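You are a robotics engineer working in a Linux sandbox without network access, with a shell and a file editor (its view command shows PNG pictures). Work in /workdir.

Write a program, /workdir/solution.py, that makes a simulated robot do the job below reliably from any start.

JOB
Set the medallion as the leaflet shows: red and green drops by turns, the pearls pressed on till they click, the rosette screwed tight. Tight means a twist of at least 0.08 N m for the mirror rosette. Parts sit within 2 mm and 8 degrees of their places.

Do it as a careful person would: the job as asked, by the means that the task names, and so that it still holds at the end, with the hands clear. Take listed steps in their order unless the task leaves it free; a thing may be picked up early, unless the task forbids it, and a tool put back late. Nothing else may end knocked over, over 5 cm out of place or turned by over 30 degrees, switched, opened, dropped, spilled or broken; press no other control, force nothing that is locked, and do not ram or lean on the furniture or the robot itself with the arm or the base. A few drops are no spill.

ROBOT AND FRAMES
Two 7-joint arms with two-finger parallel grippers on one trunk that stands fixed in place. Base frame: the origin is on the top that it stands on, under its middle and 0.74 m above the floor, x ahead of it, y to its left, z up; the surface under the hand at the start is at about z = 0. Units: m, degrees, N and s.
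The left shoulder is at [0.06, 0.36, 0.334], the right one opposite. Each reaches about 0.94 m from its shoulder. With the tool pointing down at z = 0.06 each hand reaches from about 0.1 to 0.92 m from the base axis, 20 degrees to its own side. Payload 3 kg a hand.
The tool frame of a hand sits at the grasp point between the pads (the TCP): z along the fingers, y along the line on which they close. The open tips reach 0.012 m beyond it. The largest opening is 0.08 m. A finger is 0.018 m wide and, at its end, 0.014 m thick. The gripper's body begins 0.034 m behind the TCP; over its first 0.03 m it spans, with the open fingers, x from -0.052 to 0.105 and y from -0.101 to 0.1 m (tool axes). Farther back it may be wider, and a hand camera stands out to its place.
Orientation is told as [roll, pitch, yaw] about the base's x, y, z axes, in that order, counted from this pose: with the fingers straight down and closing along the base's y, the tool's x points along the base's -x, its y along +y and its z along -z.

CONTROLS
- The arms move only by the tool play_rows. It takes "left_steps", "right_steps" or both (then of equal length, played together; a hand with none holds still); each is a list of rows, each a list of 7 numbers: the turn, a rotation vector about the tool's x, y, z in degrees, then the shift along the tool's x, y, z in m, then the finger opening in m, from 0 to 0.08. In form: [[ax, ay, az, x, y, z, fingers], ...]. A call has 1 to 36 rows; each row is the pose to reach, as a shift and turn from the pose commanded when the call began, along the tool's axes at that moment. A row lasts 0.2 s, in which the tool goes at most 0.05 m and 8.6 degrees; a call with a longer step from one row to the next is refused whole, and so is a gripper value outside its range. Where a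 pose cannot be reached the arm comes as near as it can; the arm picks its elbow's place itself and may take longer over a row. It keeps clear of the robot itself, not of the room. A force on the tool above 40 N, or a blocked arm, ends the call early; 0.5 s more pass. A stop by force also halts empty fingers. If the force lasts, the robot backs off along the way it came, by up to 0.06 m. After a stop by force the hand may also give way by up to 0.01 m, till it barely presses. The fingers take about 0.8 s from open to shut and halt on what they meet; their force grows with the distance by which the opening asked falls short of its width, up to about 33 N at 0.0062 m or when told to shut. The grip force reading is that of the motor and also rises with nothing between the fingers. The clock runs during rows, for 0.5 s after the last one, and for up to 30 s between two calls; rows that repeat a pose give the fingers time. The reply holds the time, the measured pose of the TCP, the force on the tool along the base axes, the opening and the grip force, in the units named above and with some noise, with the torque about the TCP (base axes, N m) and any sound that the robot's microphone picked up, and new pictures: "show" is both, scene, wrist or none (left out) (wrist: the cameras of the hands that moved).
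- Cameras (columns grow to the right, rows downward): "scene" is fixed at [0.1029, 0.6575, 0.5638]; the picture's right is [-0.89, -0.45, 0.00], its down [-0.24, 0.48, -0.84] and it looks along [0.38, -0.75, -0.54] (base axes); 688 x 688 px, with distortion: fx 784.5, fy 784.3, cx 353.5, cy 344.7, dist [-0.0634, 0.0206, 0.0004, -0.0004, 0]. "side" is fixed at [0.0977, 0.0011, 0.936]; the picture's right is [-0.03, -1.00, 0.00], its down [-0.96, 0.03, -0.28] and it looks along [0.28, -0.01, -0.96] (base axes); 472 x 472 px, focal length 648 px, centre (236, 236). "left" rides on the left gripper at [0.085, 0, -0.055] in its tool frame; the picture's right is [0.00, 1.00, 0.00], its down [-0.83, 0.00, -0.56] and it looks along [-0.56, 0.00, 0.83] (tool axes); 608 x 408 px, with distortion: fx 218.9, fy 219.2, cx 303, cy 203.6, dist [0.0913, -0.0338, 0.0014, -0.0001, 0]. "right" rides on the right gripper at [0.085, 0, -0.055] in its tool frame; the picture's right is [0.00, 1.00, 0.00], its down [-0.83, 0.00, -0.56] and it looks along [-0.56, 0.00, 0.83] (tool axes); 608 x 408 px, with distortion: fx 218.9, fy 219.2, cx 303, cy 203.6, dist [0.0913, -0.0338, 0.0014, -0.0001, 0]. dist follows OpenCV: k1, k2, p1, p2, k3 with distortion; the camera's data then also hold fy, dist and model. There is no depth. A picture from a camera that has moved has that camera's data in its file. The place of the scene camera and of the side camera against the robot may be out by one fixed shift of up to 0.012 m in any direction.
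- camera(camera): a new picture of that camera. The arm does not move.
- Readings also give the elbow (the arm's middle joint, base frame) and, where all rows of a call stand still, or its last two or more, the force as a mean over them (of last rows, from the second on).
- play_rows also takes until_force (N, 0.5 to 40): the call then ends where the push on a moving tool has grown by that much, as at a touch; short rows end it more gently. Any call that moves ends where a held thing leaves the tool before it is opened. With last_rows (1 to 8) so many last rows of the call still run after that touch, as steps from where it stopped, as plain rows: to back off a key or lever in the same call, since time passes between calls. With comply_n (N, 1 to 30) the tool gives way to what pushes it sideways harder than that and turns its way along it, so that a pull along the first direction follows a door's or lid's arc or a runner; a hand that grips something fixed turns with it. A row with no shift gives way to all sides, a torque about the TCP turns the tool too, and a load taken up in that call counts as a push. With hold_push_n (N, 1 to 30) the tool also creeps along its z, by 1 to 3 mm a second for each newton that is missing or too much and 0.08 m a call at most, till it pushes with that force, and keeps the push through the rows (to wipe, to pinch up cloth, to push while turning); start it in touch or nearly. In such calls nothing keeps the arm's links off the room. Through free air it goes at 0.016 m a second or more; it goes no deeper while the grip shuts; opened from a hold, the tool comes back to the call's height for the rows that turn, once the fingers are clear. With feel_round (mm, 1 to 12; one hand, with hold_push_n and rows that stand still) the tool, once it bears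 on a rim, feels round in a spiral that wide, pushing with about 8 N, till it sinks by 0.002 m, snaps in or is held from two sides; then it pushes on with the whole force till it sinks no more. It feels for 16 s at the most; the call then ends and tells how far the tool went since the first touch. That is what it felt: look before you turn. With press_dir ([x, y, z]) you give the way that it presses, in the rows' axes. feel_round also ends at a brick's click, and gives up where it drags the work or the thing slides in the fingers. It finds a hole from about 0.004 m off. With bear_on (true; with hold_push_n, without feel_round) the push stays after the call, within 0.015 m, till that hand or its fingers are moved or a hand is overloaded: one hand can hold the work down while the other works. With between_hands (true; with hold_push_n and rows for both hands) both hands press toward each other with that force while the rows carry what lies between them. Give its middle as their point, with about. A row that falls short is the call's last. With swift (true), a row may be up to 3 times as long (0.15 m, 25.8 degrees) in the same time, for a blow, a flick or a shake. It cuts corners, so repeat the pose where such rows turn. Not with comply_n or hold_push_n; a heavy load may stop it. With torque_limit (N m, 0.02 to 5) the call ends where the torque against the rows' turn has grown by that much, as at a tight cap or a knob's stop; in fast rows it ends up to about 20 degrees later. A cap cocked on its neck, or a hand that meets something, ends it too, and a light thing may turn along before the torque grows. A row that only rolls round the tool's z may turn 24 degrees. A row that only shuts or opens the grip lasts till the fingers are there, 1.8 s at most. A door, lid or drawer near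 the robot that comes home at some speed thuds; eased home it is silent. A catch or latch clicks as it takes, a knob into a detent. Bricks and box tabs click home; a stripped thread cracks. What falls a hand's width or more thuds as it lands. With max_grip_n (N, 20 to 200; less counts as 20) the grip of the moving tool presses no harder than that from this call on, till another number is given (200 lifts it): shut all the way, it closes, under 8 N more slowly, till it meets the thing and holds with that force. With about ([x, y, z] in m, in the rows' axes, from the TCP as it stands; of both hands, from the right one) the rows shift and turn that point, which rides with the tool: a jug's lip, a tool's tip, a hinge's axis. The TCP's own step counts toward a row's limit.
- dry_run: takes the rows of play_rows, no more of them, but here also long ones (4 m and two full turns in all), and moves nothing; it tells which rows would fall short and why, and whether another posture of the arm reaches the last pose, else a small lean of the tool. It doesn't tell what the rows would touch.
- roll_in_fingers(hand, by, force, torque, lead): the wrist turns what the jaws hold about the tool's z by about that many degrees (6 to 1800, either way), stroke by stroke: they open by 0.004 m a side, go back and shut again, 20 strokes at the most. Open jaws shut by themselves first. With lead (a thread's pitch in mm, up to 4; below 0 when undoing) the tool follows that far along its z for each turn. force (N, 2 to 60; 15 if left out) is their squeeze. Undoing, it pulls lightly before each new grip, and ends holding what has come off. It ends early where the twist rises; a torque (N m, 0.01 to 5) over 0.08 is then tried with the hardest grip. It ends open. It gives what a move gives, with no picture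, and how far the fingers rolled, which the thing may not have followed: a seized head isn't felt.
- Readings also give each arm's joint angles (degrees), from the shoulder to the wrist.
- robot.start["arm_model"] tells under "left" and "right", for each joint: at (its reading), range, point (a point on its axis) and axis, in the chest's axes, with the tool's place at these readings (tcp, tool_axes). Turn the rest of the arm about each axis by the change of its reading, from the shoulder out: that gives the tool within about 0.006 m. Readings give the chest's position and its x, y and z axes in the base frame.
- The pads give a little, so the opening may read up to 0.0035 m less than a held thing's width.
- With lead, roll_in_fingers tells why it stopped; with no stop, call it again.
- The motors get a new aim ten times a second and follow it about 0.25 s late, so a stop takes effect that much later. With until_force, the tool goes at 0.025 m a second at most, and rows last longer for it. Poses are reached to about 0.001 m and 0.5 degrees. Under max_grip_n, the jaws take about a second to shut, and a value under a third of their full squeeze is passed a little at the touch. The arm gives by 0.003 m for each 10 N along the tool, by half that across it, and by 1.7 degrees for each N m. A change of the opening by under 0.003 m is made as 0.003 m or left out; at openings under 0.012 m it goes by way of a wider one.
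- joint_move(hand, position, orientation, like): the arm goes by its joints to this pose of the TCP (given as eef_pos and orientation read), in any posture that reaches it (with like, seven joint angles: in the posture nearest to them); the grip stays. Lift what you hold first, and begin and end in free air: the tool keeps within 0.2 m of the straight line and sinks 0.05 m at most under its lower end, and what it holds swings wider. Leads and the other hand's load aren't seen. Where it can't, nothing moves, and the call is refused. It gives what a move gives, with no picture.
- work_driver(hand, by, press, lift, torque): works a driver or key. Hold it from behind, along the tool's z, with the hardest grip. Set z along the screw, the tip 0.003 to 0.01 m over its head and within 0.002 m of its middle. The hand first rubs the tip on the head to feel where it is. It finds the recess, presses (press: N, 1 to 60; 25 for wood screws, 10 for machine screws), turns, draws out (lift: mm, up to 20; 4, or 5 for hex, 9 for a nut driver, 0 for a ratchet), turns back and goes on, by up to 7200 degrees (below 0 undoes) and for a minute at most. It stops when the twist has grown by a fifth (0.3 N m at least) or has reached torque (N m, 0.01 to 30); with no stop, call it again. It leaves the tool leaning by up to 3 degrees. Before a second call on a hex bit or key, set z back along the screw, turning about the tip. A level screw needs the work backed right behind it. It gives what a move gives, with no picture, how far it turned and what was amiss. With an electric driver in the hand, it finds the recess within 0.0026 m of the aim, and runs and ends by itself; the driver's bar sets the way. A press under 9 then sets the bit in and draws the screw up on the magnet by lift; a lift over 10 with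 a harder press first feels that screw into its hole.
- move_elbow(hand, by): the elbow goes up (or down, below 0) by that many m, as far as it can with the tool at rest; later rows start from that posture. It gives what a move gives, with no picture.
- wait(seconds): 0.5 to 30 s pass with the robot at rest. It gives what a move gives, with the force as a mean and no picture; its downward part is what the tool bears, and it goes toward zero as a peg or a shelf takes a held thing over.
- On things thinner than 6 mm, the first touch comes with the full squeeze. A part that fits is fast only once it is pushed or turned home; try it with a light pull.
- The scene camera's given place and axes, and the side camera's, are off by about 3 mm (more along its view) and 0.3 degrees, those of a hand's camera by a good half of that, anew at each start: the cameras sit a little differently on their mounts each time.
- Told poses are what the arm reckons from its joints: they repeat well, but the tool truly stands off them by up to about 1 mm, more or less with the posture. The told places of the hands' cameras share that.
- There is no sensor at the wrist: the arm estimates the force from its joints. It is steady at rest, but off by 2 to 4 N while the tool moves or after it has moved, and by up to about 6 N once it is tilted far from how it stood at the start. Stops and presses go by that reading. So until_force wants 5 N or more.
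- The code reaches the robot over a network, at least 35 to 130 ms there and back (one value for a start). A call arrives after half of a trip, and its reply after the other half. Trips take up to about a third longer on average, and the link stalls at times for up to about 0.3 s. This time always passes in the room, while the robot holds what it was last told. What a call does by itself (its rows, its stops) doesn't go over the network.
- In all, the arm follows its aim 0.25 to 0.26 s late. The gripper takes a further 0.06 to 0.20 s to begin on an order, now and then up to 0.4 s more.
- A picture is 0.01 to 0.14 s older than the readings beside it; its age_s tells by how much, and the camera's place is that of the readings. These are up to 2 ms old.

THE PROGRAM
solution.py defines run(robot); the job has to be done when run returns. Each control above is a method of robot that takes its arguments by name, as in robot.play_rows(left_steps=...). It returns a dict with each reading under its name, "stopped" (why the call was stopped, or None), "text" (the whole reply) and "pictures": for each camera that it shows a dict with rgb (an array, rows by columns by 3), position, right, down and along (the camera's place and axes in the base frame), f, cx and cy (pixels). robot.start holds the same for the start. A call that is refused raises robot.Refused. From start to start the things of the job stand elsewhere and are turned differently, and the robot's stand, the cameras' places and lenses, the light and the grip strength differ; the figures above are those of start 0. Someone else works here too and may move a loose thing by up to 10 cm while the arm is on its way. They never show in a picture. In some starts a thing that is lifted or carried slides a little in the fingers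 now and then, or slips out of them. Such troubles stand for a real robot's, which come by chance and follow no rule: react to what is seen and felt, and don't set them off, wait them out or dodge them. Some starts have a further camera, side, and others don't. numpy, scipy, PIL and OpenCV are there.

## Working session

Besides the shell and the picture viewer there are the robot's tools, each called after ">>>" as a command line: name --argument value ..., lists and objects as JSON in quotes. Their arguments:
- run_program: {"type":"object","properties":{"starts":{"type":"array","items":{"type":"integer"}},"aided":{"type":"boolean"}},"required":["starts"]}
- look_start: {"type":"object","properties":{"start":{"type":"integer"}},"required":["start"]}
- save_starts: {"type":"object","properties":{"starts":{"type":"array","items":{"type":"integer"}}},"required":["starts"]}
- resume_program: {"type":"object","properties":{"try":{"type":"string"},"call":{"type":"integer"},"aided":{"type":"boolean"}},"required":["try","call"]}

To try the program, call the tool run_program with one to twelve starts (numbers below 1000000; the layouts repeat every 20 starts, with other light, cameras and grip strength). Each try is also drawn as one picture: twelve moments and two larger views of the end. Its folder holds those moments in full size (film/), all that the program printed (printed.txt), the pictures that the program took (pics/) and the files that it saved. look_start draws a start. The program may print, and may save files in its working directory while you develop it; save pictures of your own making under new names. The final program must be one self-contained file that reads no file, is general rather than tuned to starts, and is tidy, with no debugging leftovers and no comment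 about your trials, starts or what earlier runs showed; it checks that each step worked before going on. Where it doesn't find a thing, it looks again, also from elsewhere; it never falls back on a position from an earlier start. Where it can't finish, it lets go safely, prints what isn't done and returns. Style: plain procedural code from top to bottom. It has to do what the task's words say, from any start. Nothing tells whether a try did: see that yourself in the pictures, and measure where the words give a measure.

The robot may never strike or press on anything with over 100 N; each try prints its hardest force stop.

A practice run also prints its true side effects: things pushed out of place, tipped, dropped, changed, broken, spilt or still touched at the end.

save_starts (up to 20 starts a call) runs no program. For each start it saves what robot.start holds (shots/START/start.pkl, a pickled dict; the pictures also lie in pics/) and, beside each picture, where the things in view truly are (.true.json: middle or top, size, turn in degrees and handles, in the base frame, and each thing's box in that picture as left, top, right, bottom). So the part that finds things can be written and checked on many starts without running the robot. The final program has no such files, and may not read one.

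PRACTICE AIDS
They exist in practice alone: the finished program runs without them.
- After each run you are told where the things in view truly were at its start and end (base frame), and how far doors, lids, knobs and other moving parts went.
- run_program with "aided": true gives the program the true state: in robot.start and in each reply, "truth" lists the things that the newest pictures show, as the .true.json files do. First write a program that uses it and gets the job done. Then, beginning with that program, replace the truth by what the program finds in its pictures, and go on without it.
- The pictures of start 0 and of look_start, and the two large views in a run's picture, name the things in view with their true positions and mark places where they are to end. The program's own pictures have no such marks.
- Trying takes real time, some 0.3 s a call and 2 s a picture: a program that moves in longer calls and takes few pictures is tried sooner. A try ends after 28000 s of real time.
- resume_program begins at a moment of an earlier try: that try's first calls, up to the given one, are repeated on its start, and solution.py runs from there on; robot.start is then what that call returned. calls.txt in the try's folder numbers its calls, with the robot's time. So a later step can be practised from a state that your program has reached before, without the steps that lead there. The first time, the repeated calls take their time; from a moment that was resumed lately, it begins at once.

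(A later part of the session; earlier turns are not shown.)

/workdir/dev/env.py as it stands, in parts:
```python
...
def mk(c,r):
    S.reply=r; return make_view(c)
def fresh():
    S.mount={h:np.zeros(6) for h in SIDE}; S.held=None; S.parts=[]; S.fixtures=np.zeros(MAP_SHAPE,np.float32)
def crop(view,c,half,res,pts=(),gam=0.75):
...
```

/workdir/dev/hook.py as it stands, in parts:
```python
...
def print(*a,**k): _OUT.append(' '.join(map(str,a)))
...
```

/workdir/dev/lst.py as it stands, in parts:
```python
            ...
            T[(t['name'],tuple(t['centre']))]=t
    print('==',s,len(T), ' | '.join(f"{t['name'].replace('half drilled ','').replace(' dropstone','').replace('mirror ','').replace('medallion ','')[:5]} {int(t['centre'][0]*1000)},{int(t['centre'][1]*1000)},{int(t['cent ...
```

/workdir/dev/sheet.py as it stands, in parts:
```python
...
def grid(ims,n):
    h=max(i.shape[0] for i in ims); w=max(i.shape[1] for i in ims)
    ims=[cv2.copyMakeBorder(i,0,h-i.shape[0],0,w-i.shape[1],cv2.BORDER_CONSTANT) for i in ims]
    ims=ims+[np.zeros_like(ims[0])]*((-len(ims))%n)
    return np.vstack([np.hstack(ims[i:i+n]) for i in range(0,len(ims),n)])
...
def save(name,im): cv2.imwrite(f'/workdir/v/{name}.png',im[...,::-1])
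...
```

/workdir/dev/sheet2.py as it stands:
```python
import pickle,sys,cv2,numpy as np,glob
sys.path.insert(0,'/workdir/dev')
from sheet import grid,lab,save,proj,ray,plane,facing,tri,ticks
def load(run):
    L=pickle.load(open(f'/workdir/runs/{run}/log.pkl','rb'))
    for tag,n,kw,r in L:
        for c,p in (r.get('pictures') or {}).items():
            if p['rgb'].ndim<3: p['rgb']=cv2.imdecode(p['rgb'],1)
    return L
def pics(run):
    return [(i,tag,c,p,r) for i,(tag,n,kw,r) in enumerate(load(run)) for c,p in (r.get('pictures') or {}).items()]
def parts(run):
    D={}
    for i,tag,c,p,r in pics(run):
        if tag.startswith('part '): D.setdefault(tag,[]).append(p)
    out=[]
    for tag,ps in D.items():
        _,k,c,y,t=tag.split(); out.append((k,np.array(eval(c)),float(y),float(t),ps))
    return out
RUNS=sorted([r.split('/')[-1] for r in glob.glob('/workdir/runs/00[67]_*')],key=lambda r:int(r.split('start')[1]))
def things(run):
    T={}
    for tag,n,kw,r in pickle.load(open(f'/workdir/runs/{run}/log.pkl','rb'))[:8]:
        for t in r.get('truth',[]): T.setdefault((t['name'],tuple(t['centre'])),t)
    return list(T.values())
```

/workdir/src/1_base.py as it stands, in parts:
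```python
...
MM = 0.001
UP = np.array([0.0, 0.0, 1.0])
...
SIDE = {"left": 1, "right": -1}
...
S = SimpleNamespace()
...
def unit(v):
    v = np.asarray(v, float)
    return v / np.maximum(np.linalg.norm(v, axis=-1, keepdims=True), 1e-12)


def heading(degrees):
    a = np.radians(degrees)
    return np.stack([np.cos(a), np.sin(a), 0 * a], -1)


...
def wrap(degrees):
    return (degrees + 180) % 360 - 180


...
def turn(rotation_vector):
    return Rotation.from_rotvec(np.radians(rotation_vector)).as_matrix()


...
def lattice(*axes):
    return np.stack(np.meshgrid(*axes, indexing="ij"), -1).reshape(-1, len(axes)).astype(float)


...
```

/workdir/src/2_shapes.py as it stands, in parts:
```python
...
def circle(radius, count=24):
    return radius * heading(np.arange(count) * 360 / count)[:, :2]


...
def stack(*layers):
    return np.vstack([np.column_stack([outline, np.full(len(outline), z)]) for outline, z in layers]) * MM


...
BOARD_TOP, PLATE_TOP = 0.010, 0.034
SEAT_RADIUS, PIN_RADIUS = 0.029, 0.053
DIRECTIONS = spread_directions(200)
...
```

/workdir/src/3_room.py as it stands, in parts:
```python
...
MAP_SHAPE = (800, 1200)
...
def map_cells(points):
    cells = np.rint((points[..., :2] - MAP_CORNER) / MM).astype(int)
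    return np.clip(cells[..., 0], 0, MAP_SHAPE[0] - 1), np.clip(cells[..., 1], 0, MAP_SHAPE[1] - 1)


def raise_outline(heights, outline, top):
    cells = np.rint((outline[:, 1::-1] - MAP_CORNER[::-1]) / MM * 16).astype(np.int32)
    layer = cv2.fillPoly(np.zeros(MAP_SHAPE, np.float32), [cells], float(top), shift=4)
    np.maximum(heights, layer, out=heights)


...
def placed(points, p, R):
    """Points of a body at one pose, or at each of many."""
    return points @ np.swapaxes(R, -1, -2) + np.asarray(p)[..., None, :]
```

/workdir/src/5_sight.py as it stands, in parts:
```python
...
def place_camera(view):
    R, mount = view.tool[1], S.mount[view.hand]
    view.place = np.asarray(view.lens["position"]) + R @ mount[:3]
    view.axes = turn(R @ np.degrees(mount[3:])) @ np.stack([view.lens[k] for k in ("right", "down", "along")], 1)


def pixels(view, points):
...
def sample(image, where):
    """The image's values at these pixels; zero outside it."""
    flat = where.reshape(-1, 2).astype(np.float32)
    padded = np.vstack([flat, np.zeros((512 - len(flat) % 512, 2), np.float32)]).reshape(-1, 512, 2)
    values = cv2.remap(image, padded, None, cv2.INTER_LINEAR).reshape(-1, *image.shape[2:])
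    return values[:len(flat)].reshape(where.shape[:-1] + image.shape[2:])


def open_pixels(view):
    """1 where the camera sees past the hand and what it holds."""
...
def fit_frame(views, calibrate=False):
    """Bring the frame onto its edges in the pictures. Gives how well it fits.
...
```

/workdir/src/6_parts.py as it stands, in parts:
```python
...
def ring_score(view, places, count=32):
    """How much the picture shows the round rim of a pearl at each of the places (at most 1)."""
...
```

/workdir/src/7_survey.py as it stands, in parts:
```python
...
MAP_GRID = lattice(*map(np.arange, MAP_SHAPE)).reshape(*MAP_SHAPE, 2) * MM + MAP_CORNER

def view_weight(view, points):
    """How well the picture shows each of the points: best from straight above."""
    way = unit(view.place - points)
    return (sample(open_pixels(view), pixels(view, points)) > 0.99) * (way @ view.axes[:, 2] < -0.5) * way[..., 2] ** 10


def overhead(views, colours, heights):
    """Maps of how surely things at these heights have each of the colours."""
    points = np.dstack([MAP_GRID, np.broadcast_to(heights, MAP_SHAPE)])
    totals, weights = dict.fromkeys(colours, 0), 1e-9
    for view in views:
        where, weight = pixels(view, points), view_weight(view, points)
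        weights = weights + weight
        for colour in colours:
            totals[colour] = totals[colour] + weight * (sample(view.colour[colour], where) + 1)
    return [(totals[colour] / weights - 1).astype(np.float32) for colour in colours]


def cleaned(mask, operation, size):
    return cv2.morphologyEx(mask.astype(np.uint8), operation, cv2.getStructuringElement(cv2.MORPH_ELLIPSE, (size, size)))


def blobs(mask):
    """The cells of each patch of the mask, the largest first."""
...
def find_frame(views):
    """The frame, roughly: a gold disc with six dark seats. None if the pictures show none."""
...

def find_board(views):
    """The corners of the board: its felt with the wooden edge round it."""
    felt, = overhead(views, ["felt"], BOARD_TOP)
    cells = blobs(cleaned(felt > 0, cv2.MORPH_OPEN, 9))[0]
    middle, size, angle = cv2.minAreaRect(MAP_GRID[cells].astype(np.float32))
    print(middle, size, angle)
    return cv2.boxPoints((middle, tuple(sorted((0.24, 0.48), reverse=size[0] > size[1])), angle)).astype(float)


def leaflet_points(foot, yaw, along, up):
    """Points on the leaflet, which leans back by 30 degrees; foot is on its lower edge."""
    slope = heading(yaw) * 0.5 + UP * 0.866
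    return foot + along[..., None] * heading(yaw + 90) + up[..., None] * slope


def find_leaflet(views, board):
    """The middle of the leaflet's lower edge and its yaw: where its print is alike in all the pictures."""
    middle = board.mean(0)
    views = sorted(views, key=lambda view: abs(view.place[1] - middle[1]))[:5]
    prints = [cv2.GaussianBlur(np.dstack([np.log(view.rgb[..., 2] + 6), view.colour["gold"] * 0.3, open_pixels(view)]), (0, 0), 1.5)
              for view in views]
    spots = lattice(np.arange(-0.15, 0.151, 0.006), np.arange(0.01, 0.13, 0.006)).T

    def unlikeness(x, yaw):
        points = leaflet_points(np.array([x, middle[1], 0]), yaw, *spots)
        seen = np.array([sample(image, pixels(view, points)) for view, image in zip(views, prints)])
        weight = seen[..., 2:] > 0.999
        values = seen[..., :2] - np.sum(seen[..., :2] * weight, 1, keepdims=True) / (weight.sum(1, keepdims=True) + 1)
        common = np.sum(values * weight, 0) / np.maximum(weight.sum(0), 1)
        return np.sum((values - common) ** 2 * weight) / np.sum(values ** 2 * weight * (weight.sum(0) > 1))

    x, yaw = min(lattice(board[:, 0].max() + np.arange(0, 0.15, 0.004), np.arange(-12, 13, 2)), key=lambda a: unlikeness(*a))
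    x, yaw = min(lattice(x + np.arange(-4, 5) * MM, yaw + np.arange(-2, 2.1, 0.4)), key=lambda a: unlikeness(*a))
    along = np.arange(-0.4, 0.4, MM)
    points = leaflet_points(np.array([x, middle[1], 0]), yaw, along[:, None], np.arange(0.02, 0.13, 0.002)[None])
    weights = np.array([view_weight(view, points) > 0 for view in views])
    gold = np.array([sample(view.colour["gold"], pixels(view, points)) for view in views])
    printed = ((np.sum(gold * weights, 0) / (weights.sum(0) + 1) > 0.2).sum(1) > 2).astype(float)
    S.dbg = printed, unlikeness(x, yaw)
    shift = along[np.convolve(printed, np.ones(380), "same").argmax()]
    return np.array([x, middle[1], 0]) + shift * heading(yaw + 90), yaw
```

View /workdir/v/a.png

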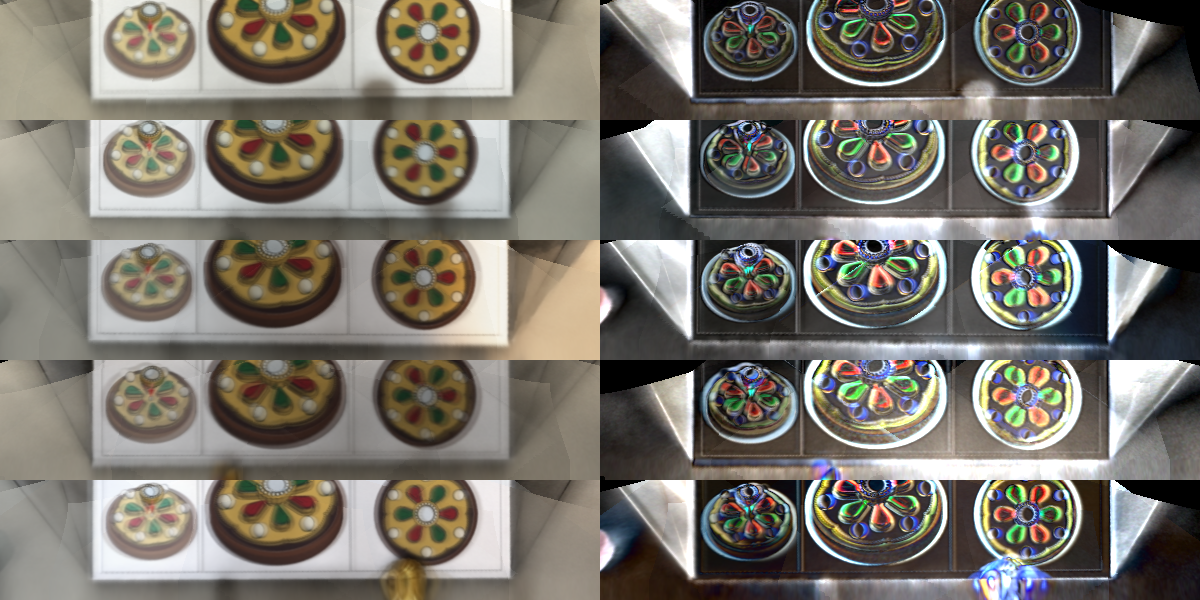

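```bash
cd /workdir; python - <<'E'
s=open('src/7_survey.py').read()
i=s.index("    along = np.arange(-0.4, 0.4, MM)")
s=s[:i]+'''    along = np.arange(-0.4, 0.4, MM)
    points = leaflet_points(np.array([x, middle[1], 0]), yaw, along[:, None], np.arange(0.01, 0.06, 0.002)[None])
    weights = np.array([view_weight(view, points) ** 0.3 for view in views])
    blue = np.array([sample(view.rgb, pixels(view, points))[..., 2] for view in views])
    shade = np.log(6 + np.sum(blue * weights, 0) / (weights.sum(0) + 1e-9))
    steps = np.clip(shade[4:] - shade[:-4], -0.2, 0.2).mean(1)
    shift = along[212 + np.argmax(steps[:-420] - steps[420:])]
    return np.array([x, middle[1], 0]) + shift * heading(yaw + 90), yaw


def map_fixtures(views):
    """Put the board, the leaflet and all else that is not a part on the map."""
    board = find_board(views)
    S.level = np.zeros(MAP_SHAPE, np.float32)
    raise_outline(S.level, board, BOARD_TOP)

    foot, yaw = find_leaflet(views, board)
    behind, along = np.moveaxis((MAP_GRID - foot[:2]) @ turn(UP * yaw)[:2, :2], -1, 0)
    S.leaflet = np.where(abs(along) < 0.213, np.clip((behind + MM) * 1.732, 0, 0.28), 0).astype(np.float32)
    S.leaflet[behind > 0.21] = 0.28

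    red, green, felt = overhead(views, ["red", "green", "felt"], S.level + 5 * MM)
    strange = ((red > 0) | (green > 0)) & (S.level == 0) & (S.leaflet == 0)
    clutter = np.zeros(MAP_SHAPE, np.float32)
    for cells in blobs(cleaned(strange, cv2.MORPH_CLOSE, 7)):
        if len(cells[0]) > 1500:
            raise_outline(clutter, cv2.convexHull(MAP_GRID[cells].astype(np.float32))[:, 0], 1)
    depth = cv2.distanceTransform(clutter.astype(np.uint8), cv2.DIST_L2, 3) * MM
    clutter *= np.minimum(0.015 + 1.5 * depth, 0.07)
    S.fixtures = np.maximum.reduce([S.level, S.leaflet, clutter])
    S.dbg = foot, yaw, felt
'''
s=s.replace("    print(middle, size, angle)\n","")
s=s.replace("""    views = sorted(views, key=lambda view: abs(view.place[1] - middle[1]))[:5]\n""","")
open('src/7_survey.py','w').write(s)
E
cd dev; cat >> env.py <<'E'
R8=['008_start20','008_start21','008_start29','008_start34','008_start37']
def setup8(run):
    fresh(); P=sh.pics(run); V=[mk(c,r) for i,tag,c,p,r in P if tag=='survey']
    S.frame=find_frame(V)
    for h in SIDE: fit_frame([mk(c,r) for i,tag,c,p,r in P if tag=='calib' and c==h],True)
    for v in V: place_camera(v)
    return V
E
cat > t7.py <<'E'
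from env import *
ims=[]
for run in R8:
    V=setup8(run); t=time.time(); map_fixtures(V); foot,yaw,felt=S.dbg
    L={t['name']:t for t in sh.things(run)}['medallion leaflet']; print(time.time()-t,foot*1e3,yaw,'true',L['yaw']+90,(np.array(L['centre'])-foot)@turn(UP*yaw)*1e3)
    for v in V:
        y=(v.rgb[...,0]-v.rgb[...,2])/(cv2.medianBlur(v.lens['rgb'],7).mean(2)+10); v.colour['speck']=y-cv2.medianBlur(y.astype(np.float32),5)
    sp,=overhead(V,['speck'],0.016)
    im=np.dstack([sp*600,S.fixtures*2500,(felt<0.5)*120]).clip(0,255).astype(np.uint8)[200:600,100:1100][::-1,::-1]
    ims.append(im)
sh.save('a',sh.grid([ims[0],ims[1],ims[3]],1))
E
python t7.py
```

```text
2.98282790184021 [521.3  -58.74   0.  ] -4.440892098500626e-16 true 0.0 [ 97.7    1.74 133.  ]
2.929366111755371 [518.58 -11.48   0.  ] -2.4000000000000004 true -2.0 [ 96.48   0.52 133.  ]
2.6328961849212646 [521.3 -32.5   0. ] 1.5999999999999996 true 2.0 [ 98.78   1.75 133.  ]
2.811105251312256 [524.77  39.01   0.  ] -2.0000000000000004 true -2.0 [ 97.24   1.38 133.  ]
2.7152819633483887 [523.16 -24.     0.  ] 1.1999999999999997 true 1.0 [ 98.88   0.93 133.  ]
```

View /workdir/v/a.png

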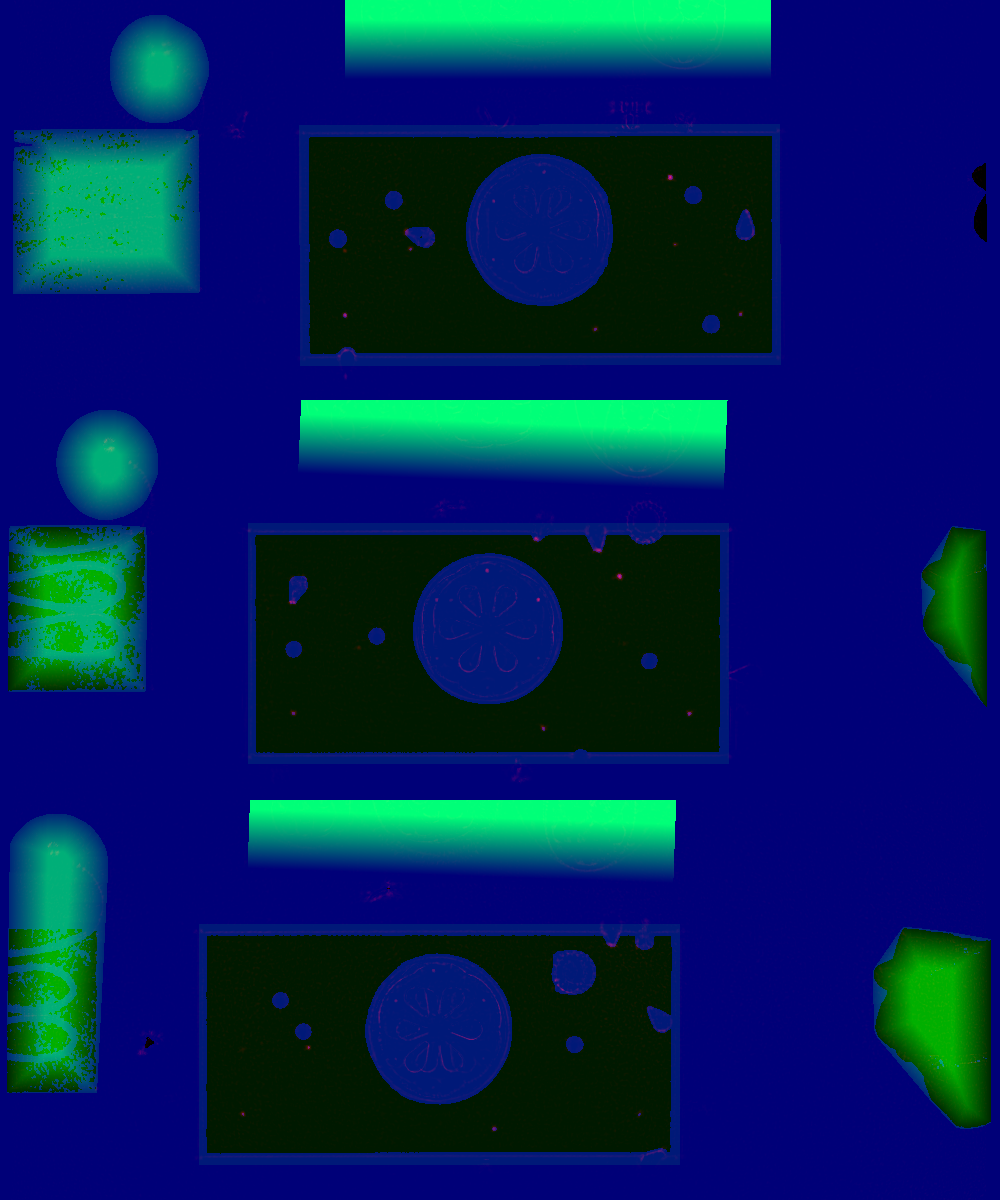

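```bash
cd /workdir; python - <<'E'
s=open('src/7_survey.py').read()
a=s.index("def view_weight"); b=s.index("def overhead")
s=s[:a]+'''def view_weight(view, points):
    """How well the picture shows each of the points: best from straight above, not at all behind the frame."""
    way, where, clear = unit(view.place - points), pixels(view, points), open_pixels(view)
    weight = (sample(clear, where) > 0.99) * (way @ view.axes[:, 2] < -0.5) * way[..., 2] ** 10
    if S.frame is not None:
        rim = pixels(view, S.frame.p + stack((circle(74), -10), (circle(67), 3)))
        cv2.fillConvexPoly(clear, np.rint(cv2.convexHull(rim)).astype(np.int32), 0)
        weight *= (sample(clear, where) > 0.99) | (points[..., 2] >= PLATE_TOP - MM)
    return weight


'''+s[b:]
a=s.index("def find_board"); b=s.index("def leaflet_points")
s=s[:a]+'''def find_board(views):
    """The board, by its felt."""
    felt, = overhead(views, ["felt"], BOARD_TOP)
    cells = blobs(cleaned(felt > 0, cv2.MORPH_OPEN, 9))[0]
    middle, _, angle = cv2.minAreaRect(MAP_GRID[cells].astype(np.float32))
    return SimpleNamespace(p=np.array([*middle, 0.0]), R=turn(UP * wrap(4 * angle) / 4))


'''+s[b:]
s=s.replace("def find_leaflet(views, board):","def find_leaflet(views):").replace("    middle = board.mean(0)\n","    middle = S.board.p\n").replace("board[:, 0].max() + np.arange(0, 0.15, 0.004)","middle[0] + np.arange(0.12, 0.27, 0.004)")
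s=s.replace('''    board = find_board(views)
    S.level = np.zeros(MAP_SHAPE, np.float32)
    raise_outline(S.level, board, BOARD_TOP)

    foot, yaw = find_leaflet(views, board)''','''    S.board = find_board(views)
    S.level = np.zeros(MAP_SHAPE, np.float32)
    raise_outline(S.level, placed(BOARD_CORNERS, S.board.p, S.board.R), BOARD_TOP)

    foot, yaw = find_leaflet(views)''')
s=s.replace('''red, green, felt = overhead(views, ["red", "green", "felt"], S.level + 5 * MM)''','''red, green = overhead(views, ["red", "green"], 5 * MM)''')
s=s.replace('''    clutter *= np.minimum(0.015 + 1.5 * depth, 0.07)
    S.fixtures = np.maximum.reduce([S.level, S.leaflet, clutter])
    S.dbg = foot, yaw, felt
''','''    S.clutter = clutter * np.minimum(0.015 + 1.5 * depth, 0.07)
    S.fixtures = np.maximum.reduce([S.level, S.leaflet, S.clutter])
    for pin in placed(BOARD_PINS, S.board.p, S.board.R):
        raise_outline(S.fixtures, pin[:2] + circle(2.5 * MM), pin[2])


def support_map():
    """Heights of the level places on which a part may lie."""
    return np.where(np.linalg.norm(MAP_GRID - S.frame.p[:2], axis=2) < 0.068, PLATE_TOP, S.level)


def coloured_spots(views):
    """Places of the patches that may be a drop or the rosette."""
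    support = support_map()
    red, green, gold = overhead(views, ["red", "green", "gold"], support + 9 * MM)
    free = (S.leaflet < 0.04) & (S.clutter == 0)
    spots, taken = [], np.zeros(MAP_SHAPE, bool)
    for mask in (red > 0, green > 0, None):
        if mask is None:
            mask = (np.maximum.reduce([red, green, gold]) > 0) & (support < PLATE_TOP) & (cleaned(taken, cv2.MORPH_DILATE, 19) == 0)
            mask = cleaned(mask, cv2.MORPH_CLOSE, 7)
        for cells in blobs(cleaned(mask & free, cv2.MORPH_OPEN, 3)):
            if (130 if support[cells].max() == PLATE_TOP else 60) < len(cells[0]) < 2000:
                taken[cells] = True
                spots.append(np.append(MAP_GRID[cells].mean(0), np.median(support[cells]) + 8 * MM))
    return spots


def round_spots(views):
    """Places that show a pearl's rim, the likeliest first."""
    support = support_map()
    places = lattice(np.arange(0.1, 0.66, 1.5 * MM), np.arange(-0.5, 0.5, 1.5 * MM), [0])
    places[:, 2] = support[map_cells(places)] + 6.5 * MM
    places = places[np.maximum(S.leaflet, S.clutter)[map_cells(places)] == 0]
    totals, weights = np.zeros(len(places)), np.full(len(places), 0.05)
    for view in views:
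        weight = view_weight(view, places) ** 0.4
        near = weight > 0.25
        white = sample(view.colour["white"], pixels(view, places[near])) > -0.5
        totals[near] += weight[near] * ring_score(view, places[near], 20) * white
        weights[near] += weight[near]
    scores, spots = totals / weights, []
    while scores.max() > 0.15 and len(spots) < 12:
        spots.append((places[scores.argmax()], scores.max()))
        scores[np.linalg.norm(places - spots[-1][0], axis=1) < 13 * MM] = 0
    return spots
''')
open('src/7_survey.py','w').write(s)
s=open('src/2_shapes.py').read()
s=s.replace("SEAT_RADIUS, PIN","""BOARD_CORNERS = stack(([(120, 240), (-120, 240), (-120, -240), (120, -240)], 10))
BOARD_PINS = stack(([(67, -131), (0, -136), (-70, -201), (-85, -56), (-5, 129), (-6, 194), (-71, 194)], 17.5))
SEAT_RADIUS, PIN""")
open('src/2_shapes.py','w').write(s)
s=open('dev/env.py').read()
s=s.replace("S.held=None; S.parts=[]","S.held=None; S.frame=None; S.parts=[]")
open('dev/env.py','w').write(s)
s=open('dev/sheet2.py').read()
s=s.replace("'rb'))[:8]:","'rb'))[:(30 if run[:3]=='008' else 8)]:")
open('dev/sheet2.py','w').write(s)
E
cd dev; cat > t7.py <<'E'
from env import *
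for run in R8:
    V=setup8(run); map_fixtures(V); T=sh.things(run); C=np.array([t['centre'] for t in T])
    t=time.time(); a=coloured_spots(V); t1=time.time(); b=round_spots(V); print(run,t1-t,time.time()-t1,len(T))
    def nm(p):
        k=np.linalg.norm(C-p,axis=1).argmin(); return T[k]['name'].replace('half drilled ','')[:5]+'%d'%(np.linalg.norm(C[k]-p)*1e3)
    print('  ',[nm(p) for p in a]); print('  ',[nm(p)+' %.2f'%s for p,s in b])
E
python t7.py
```

```text
008_start20 1.1376028060913086 1.2513458728790283 20
   ['pink 96', 'red d2', 'pink 107', 'red d3', 'red d5', 'green2', 'green1', 'green3', 'mirro7', 'red d242', 'red d13']
   ['pearl1 0.94', 'pearl1 0.94', 'pearl1 0.92', 'pearl1 0.92', 'medal37 0.72', 'medal37 0.68', 'medal37 0.64', 'pearl6 0.57', 'medal55 0.51', 'red d29 0.42', 'blue 50 0.41', 'reel 68 0.38']
008_start21 0.9970250129699707 1.2028722763061523 19
   ['red d1', 'red d10', 'red d6', 'green3', 'green4', 'green2', 'mirro8']
   ['pearl0 0.93', 'pearl1 0.92', 'pearl1 0.85', 'medal35 0.72', 'medal37 0.65', 'medal37 0.65', 'medal36 0.65', 'medal36 0.60', 'medal54 0.54', 'medal33 0.47', 'pearl9 0.45', 'pearl8 0.42']
008_start29 1.027435302734375 1.1831789016723633 20
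   ['pink 96', 'red d2', 'red d1', 'red d3', 'green1', 'green1', 'green7', 'mirro4']
   ['pearl0 0.93', 'pearl1 0.92', 'pearl1 0.83', 'pearl0 0.80', 'medal37 0.71', 'medal36 0.65', 'medal37 0.60', 'pearl7 0.54', 'pearl7 0.48', 'medal55 0.48', 'blue 48 0.47', 'green58 0.46']
008_start34 0.9556021690368652 1.1203010082244873 19
   ['red d2', 'red d1', 'red d4', 'green3', 'green3', 'green2', 'mirro5']
   ['pearl1 0.95', 'pearl0 0.95', 'pearl0 0.93', 'medal37 0.64', 'medal37 0.64', 'medal37 0.60', 'medal38 0.57', 'pearl4 0.46', 'blue 48 0.45', 'medal54 0.36', 'medal39 0.35', 'pearl9 0.34']
008_start37 0.9178390502929688 1.1236624717712402 20
   ['pink 96', 'red d2', 'red d3', 'red d1', 'green2', 'green2', 'medal54', 'mirro15', 'green2']
   ['pearl1 0.94', 'pearl1 0.94', 'pearl0 0.92', 'pearl0 0.77', 'medal39 0.70', 'medal37 0.61', 'medal38 0.60', 'medal54 0.53', 'pearl2 0.46', 'medal54 0.46', 'medal56 0.44', 'green74 0.35']
```

```bash
cd /workdir/dev; cat > t7.py <<'E'
from env import *
ims=[];fp=[]
for run in R8:
    V=setup8(run); map_fixtures(V); T=sh.things(run); C=np.array([t['centre'] for t in T])
    b=round_spots(V)
    for t in T:
        c=np.array(t['centre'])
        if 'pearl' in t['name'] and c[2]<0.012:
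            Vs=sorted(V,key=lambda v:-view_weight(v,c[None])[0])[:3]
            ims+=[sh.lab(crop(v,c,0.02,0.0004,gam=1),'%.2f'%ring_score(v,c[None]-UP*0.001)[0]) for v in Vs]
    for c,s in b:
        if np.linalg.norm(C-c,axis=1).min()>0.012 and c[2]<0.03:
            Vs=sorted(V,key=lambda v:-view_weight(v,c[None])[0])[:3]
            fp+=[sh.lab(crop(v,c,0.02,0.0004,gam=1),'F%.2f'%ring_score(v,c[None])[0]) for v in Vs]
sh.save('a',sh.grid(ims+fp,12))
E
python t7.py
```

```text
(no output)
```

View /workdir/v/a.png

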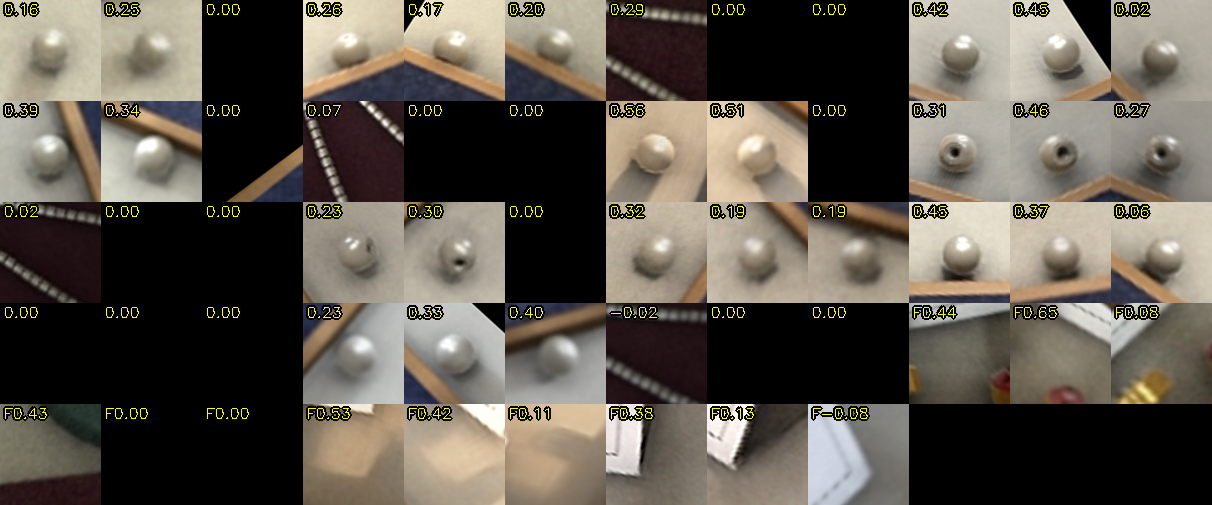

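```bash
cd /workdir/dev; cat > t8.py <<'E'
from env import *
INNER=np.vstack([[[0,0]],circle(2,6),circle(4,10),circle(5.7,12)]); 
def feats(view,places):
    way=unit(view.place-places); first=unit(np.cross(way,view.axes[:,0])); sec=np.cross(way,first)
    def at(o): return pixels(view,places[:,None]+MM*(o[:,:1]*first[:,None]+o[:,1:2]*sec[:,None]))
    L=np.log(view.rgb.mean(2)+6); wi=at(INNER)
    i=sample(L,wi); o=sample(L,at(circle(8.5,16))); w=sample(view.colour['white'],wi)
    A=np.c_[INNER,np.ones(len(INNER))]; res=i-i@(A@np.linalg.pinv(A))
    return np.c_[ring_score(view,places,20),i[:,:17].mean(1)-o.mean(1),i.max(1)-np.median(i,1),res.std(1),w.mean(1),i.mean(1)-np.percentile(L,80)]
for run in R8:
    V=setup8(run); map_fixtures(V); T=sh.things(run); C=np.array([t['centre'] for t in T]); isp=np.array(['pearl' in t['name'] for t in T])
    support=support_map()
    places=lattice(np.arange(0.1,0.66,1.5*MM),np.arange(-0.48,0.48,1.5*MM),[0]); places[:,2]=support[map_cells(places)]+6.5*MM
    places=places[np.maximum(S.leaflet,S.clutter)[map_cells(places)]==0]
    F=np.zeros((len(places),6)); W=np.full(len(places),0.05)
    for v in V:
        w=view_weight(v,places)**0.4; n=w>0.25; F[n]+=w[n,None]*feats(v,places[n]); W[n]+=w[n]
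    F/=W[:,None]
    sc=(F[:,0]+np.minimum(F[:,1],0.25)+np.minimum(F[:,3]*4,0.25))*(F[:,4]>0.1)*(F[:,5]>-0.7); print(run)
    for k in range(9):
        j=sc.argmax(); p=places[j]; d=np.linalg.norm(C-p,axis=1); m=d.argmin()
        print('  ',T[m]['name'].replace('half drilled ','')[:5],np.round((p-C[m])*1e3),'%.2f'%sc[j],F[j]); sc[np.linalg.norm(places-p,axis=1)<0.013]=0
E
python t8.py
```

```text
008_start20
   pearl [-1. -0. -1.] 1.45 [ 0.95  1.04  0.39  0.13  0.29 -0.35]
   pearl [-1.  0. -1.] 1.44 [ 0.94  0.89  0.46  0.1   0.29 -0.28]
   pearl [-0. -0. -1.] 1.43 [ 0.93  0.9   0.49  0.1   0.29 -0.3 ]
   pearl [-1. -1. -1.] 1.42 [ 0.92  0.94  0.42  0.14  0.29 -0.33]
   reel  [-53.  35. -16.] 0.70 [ 0.2   0.33  0.14  0.11  0.27 -0.68]
   pearl [  1. 116.  -0.] 0.69 [ 0.19  0.78  0.02  0.39  0.28 -0.27]
   green [13. 89. -0.] 0.67 [ 0.17  0.46  0.03  0.25  0.29 -0.5 ]
   pearl [  7. -14.   9.] 0.65 [ 0.15  0.54  0.11  0.46  0.23 -0.34]
   pearl [-108.   -5.    2.] 0.64 [ 0.14  0.27  0.05  0.07  0.28 -0.18]
008_start21
   pearl [ 1.  0. -1.] 1.44 [ 0.94  0.94  0.46  0.12  0.29 -0.33]
   pearl [ 1.  1. -1.] 1.43 [ 0.93  1.05  0.5   0.12  0.29 -0.27]
   pearl [-0.  1. -1.] 1.34 [ 0.84  1.    0.44  0.15  0.29 -0.32]
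   pearl [ 0. -1. -0.] 0.90 [ 0.4   0.36  0.39  0.09  0.29 -0.2 ]
   pearl [11.  8. -0.] 0.72 [ 0.22  0.44  0.26  0.43  0.28 -0.55]
   pearl [22.  3.  9.] 0.70 [ 0.2   0.6   0.18  0.37  0.24 -0.4 ]
   green [17.  4. -4.] 0.70 [ 0.2   0.25  0.12  0.06  0.28 -0.57]
   reel  [-52.  38. -16.] 0.69 [ 0.19  0.26  0.16  0.19  0.15 -0.63]
   green [-13.   1.  -4.] 0.69 [ 0.19  0.25  0.19  0.07  0.25 -0.4 ]
008_start29
   pearl [-1.  1. -1.] 1.44 [ 0.94  1.03  0.48  0.14  0.29 -0.29]
   pearl [ 1.  1. -1.] 1.40 [ 0.9   0.94  0.44  0.11  0.29 -0.23]
   pearl [ 1.  1. -1.] 1.32 [ 0.82  0.81  0.6   0.09  0.29 -0.31]
   pearl [ 0.  2. -1.] 1.30 [ 0.8   1.39  0.52  0.4   0.28 -0.43]
   pearl [ 0.  0. -0.] 0.83 [ 0.46  0.12  0.35  0.08  0.29 -0.15]
   green [ 56.  13. -10.] 0.72 [ 0.22  0.53  0.07  0.47  0.27 -0.42]
   pearl [-110.  -57.    2.] 0.66 [ 0.16  0.75  0.02  0.41  0.28 -0.3 ]
   green [  7. -27.  -0.] 0.65 [ 0.15  0.61  0.01  0.59  0.26 -0.67]
   green [ 22. -24.  -0.] 0.63 [ 0.13  0.73  0.01  0.33  0.29 -0.16]
008_start34
   pearl [-0.  1. -1.] 1.45 [ 0.95  1.12  0.5   0.15  0.29 -0.37]
   pearl [ 0.  0. -1.] 1.44 [ 0.94  0.98  0.46  0.14  0.29 -0.28]
   pearl [-1.  2. -1.] 1.44 [ 0.94  1.13  0.49  0.16  0.29 -0.31]
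   pearl [ 0.  1. -0.] 0.80 [ 0.49  0.06  0.45  0.15  0.29 -0.26]
   green [ 1. 20. -1.] 0.72 [ 0.22  0.29  0.15  0.06  0.12 -0.21]
   pearl [-4. -0. -0.] 0.67 [ 0.17  0.26  0.27  0.13  0.29 -0.06]
   pearl [-0.  1. -0.] 0.67 [ 0.26  0.16  0.37  0.12  0.29 -0.19]
   pink  [ 40. 116. -25.] 0.66 [ 0.16  0.55  0.04  0.1   0.29 -0.65]
   red d [-25. -18.  -0.] 0.64 [ 0.14  0.45  0.05  0.21  0.29 -0.6 ]
008_start37
   pearl [-0. -0. -1.] 1.44 [ 0.94  1.07  0.51  0.11  0.29 -0.23]
   pearl [-1.  1. -1.] 1.44 [ 0.94  0.84  0.48  0.11  0.29 -0.28]
   pearl [-0. -0. -1.] 1.41 [ 0.91  0.87  0.47  0.11  0.29 -0.28]
   pearl [-0.  1. -1.] 1.22 [ 0.72  0.79  0.46  0.12  0.29 -0.08]
   pearl [-0.  1. -0.] 0.92 [ 0.47  0.2   0.5   0.1   0.29 -0.25]
   reel  [-52.  47. -16.] 0.78 [ 0.28  0.28  0.06  0.07  0.28 -0.59]
   pearl [-0. -1. -1.] 0.73 [ 0.23  0.31  0.54  0.09  0.29 -0.29]
   green [ 9. 47. -0.] 0.69 [ 0.19  0.43  0.03  0.24  0.29 -0.55]
   pearl [-110.  -56.    2.] 0.62 [ 0.12  0.78  0.01  0.38  0.28 -0.35]
```

```bash
cd /workdir/dev; python - <<'E'
s=open('t8.py').read()
s=s.replace("i[:,:17].mean(1)-o.mean(1),i.max(1)-np.median(i,1),res.std(1)","i[:,:17].mean(1)-o.mean(1),i.max(1)-np.median(i,1),i.max(1)-np.sort(sample(L,at(circle(7.3,24))),1)[:,-1]")
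s=s.replace("(F[:,0]+np.minimum(F[:,1],0.25)+np.minimum(F[:,3]*4,0.25))","(F[:,0]+np.clip(F[:,1],-1,0.15)+np.minimum(np.minimum(F[:,3]*1.5,F[:,2]),0.4))").replace("range(9)","range(8)")
open('t8.py','w').write(s)
E
python t8.py
```

```text
008_start20
   pearl [-1.  0. -1.] 1.49 [ 0.94  0.89  0.46  0.3   0.29 -0.28]
   pearl [-1. -0. -1.] 1.48 [ 0.95  1.04  0.39  0.64  0.29 -0.35]
   pearl [-0. -0. -1.] 1.48 [ 0.93  0.9   0.49  0.49  0.29 -0.3 ]
   pearl [-1. -1. -1.] 1.47 [ 0.92  0.94  0.42  0.51  0.29 -0.33]
   pearl [-2. -1. -0.] 0.59 [ 0.22  0.11  0.32  0.18  0.29 -0.12]
   red d [18. 35. -0.] 0.49 [ 0.11  0.15  0.35  0.15  0.29 -0.55]
   red d [22. 15. -6.] 0.48 [ 0.39  0.06  0.05  0.02  0.29 -0.59]
   pearl [-2. -2. -0.] 0.45 [ 0.22  0.03  0.38  0.13  0.27 -0.26]
008_start21
   pearl [ 1.  0. -1.] 1.49 [ 0.94  0.94  0.46  0.45  0.29 -0.33]
   pearl [ 1.  1. -1.] 1.48 [ 0.93  1.05  0.5   0.29  0.29 -0.27]
   pearl [-0.  1. -1.] 1.39 [ 0.84  1.    0.44  0.7   0.29 -0.32]
   pearl [ 0. -1. -0.] 0.94 [ 0.4   0.36  0.39  0.29  0.29 -0.2 ]
   pearl [ 1.  0. -0.] 0.65 [ 0.42  0.02  0.52  0.14  0.28 -0.28]
   reel  [-47. -40. -16.] 0.55 [ 0.14  0.12  0.45  0.19  0.29 -0.59]
   reel  [-34. -43. -16.] 0.55 [ 0.1   0.18  0.48  0.2   0.28 -0.66]
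   pearl [ 0.  1. -1.] 0.53 [ 0.15  0.32  0.39  0.16  0.29 -0.29]
008_start29
   pearl [-1.  1. -1.] 1.49 [ 0.94  1.03  0.48  0.77  0.29 -0.29]
   pearl [ 1.  1. -1.] 1.39 [ 0.9   0.94  0.44  0.23  0.29 -0.23]
   pearl [ 1.  1. -1.] 1.36 [ 0.82  0.81  0.6   0.26  0.29 -0.31]
   pearl [ 0.  2. -1.] 1.35 [ 0.8   1.39  0.52  0.45  0.28 -0.43]
   pearl [ 0.  0. -0.] 0.83 [ 0.46  0.12  0.35  0.16  0.29 -0.15]
   green [ 58.   3. -10.] 0.52 [ 0.47  0.05  0.01  0.01  0.28 -0.1 ]
   pearl [-3.  0. -0.] 0.47 [ 0.14 -0.06  0.41  0.26  0.29 -0.33]
   pearl [-108.  -27.    2.] 0.35 [ 0.19  0.23  0.02  0.01  0.28 -0.03]
008_start34
   pearl [-0.  1. -1.] 1.50 [ 0.95  1.12  0.5   0.7   0.29 -0.37]
   pearl [ 0.  0. -1.] 1.49 [ 0.94  0.98  0.46  0.55  0.29 -0.28]
   pearl [-1.  2. -1.] 1.49 [ 0.94  1.13  0.49  0.8   0.29 -0.31]
   pearl [ 0.  1. -0.] 0.93 [ 0.49  0.06  0.45  0.25  0.29 -0.26]
   pearl [-0.  1. -0.] 0.63 [ 0.26  0.16  0.37  0.15  0.29 -0.19]
   pearl [-1. -2. -0.] 0.63 [ 0.16  0.21  0.32  0.24  0.29 -0.14]
   red d [-58. 100.  -0.] 0.36 [ 0.22  0.15  0.01 -0.01  0.28 -0.03]
   reel  [-71. -47. -16.] 0.35 [ 0.22  0.13  0.02 -0.01  0.28 -0.39]
008_start37
   pearl [-0. -0. -1.] 1.49 [ 0.94  1.07  0.51  0.67  0.29 -0.23]
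   pearl [-1.  1. -1.] 1.49 [ 0.94  0.84  0.48  0.56  0.29 -0.28]
   pearl [-0. -0. -1.] 1.46 [ 0.91  0.87  0.47  0.33  0.29 -0.28]
   pearl [-0.  1. -1.] 1.27 [ 0.72  0.79  0.46  0.3   0.29 -0.08]
   pearl [-2.  3. -0.] 0.96 [ 0.45  0.19  0.36  0.29  0.29 -0.18]
   pearl [-2.  1. -1.] 0.69 [ 0.15  0.29  0.39  0.26  0.29 -0.19]
   reel  [-50.  47. -16.] 0.45 [ 0.32  0.19  0.05 -0.01  0.28 -0.56]
   pearl [-11.  -2. -10.] 0.38 [-0.    0.22  0.27  0.16  0.28 -0.09]
```

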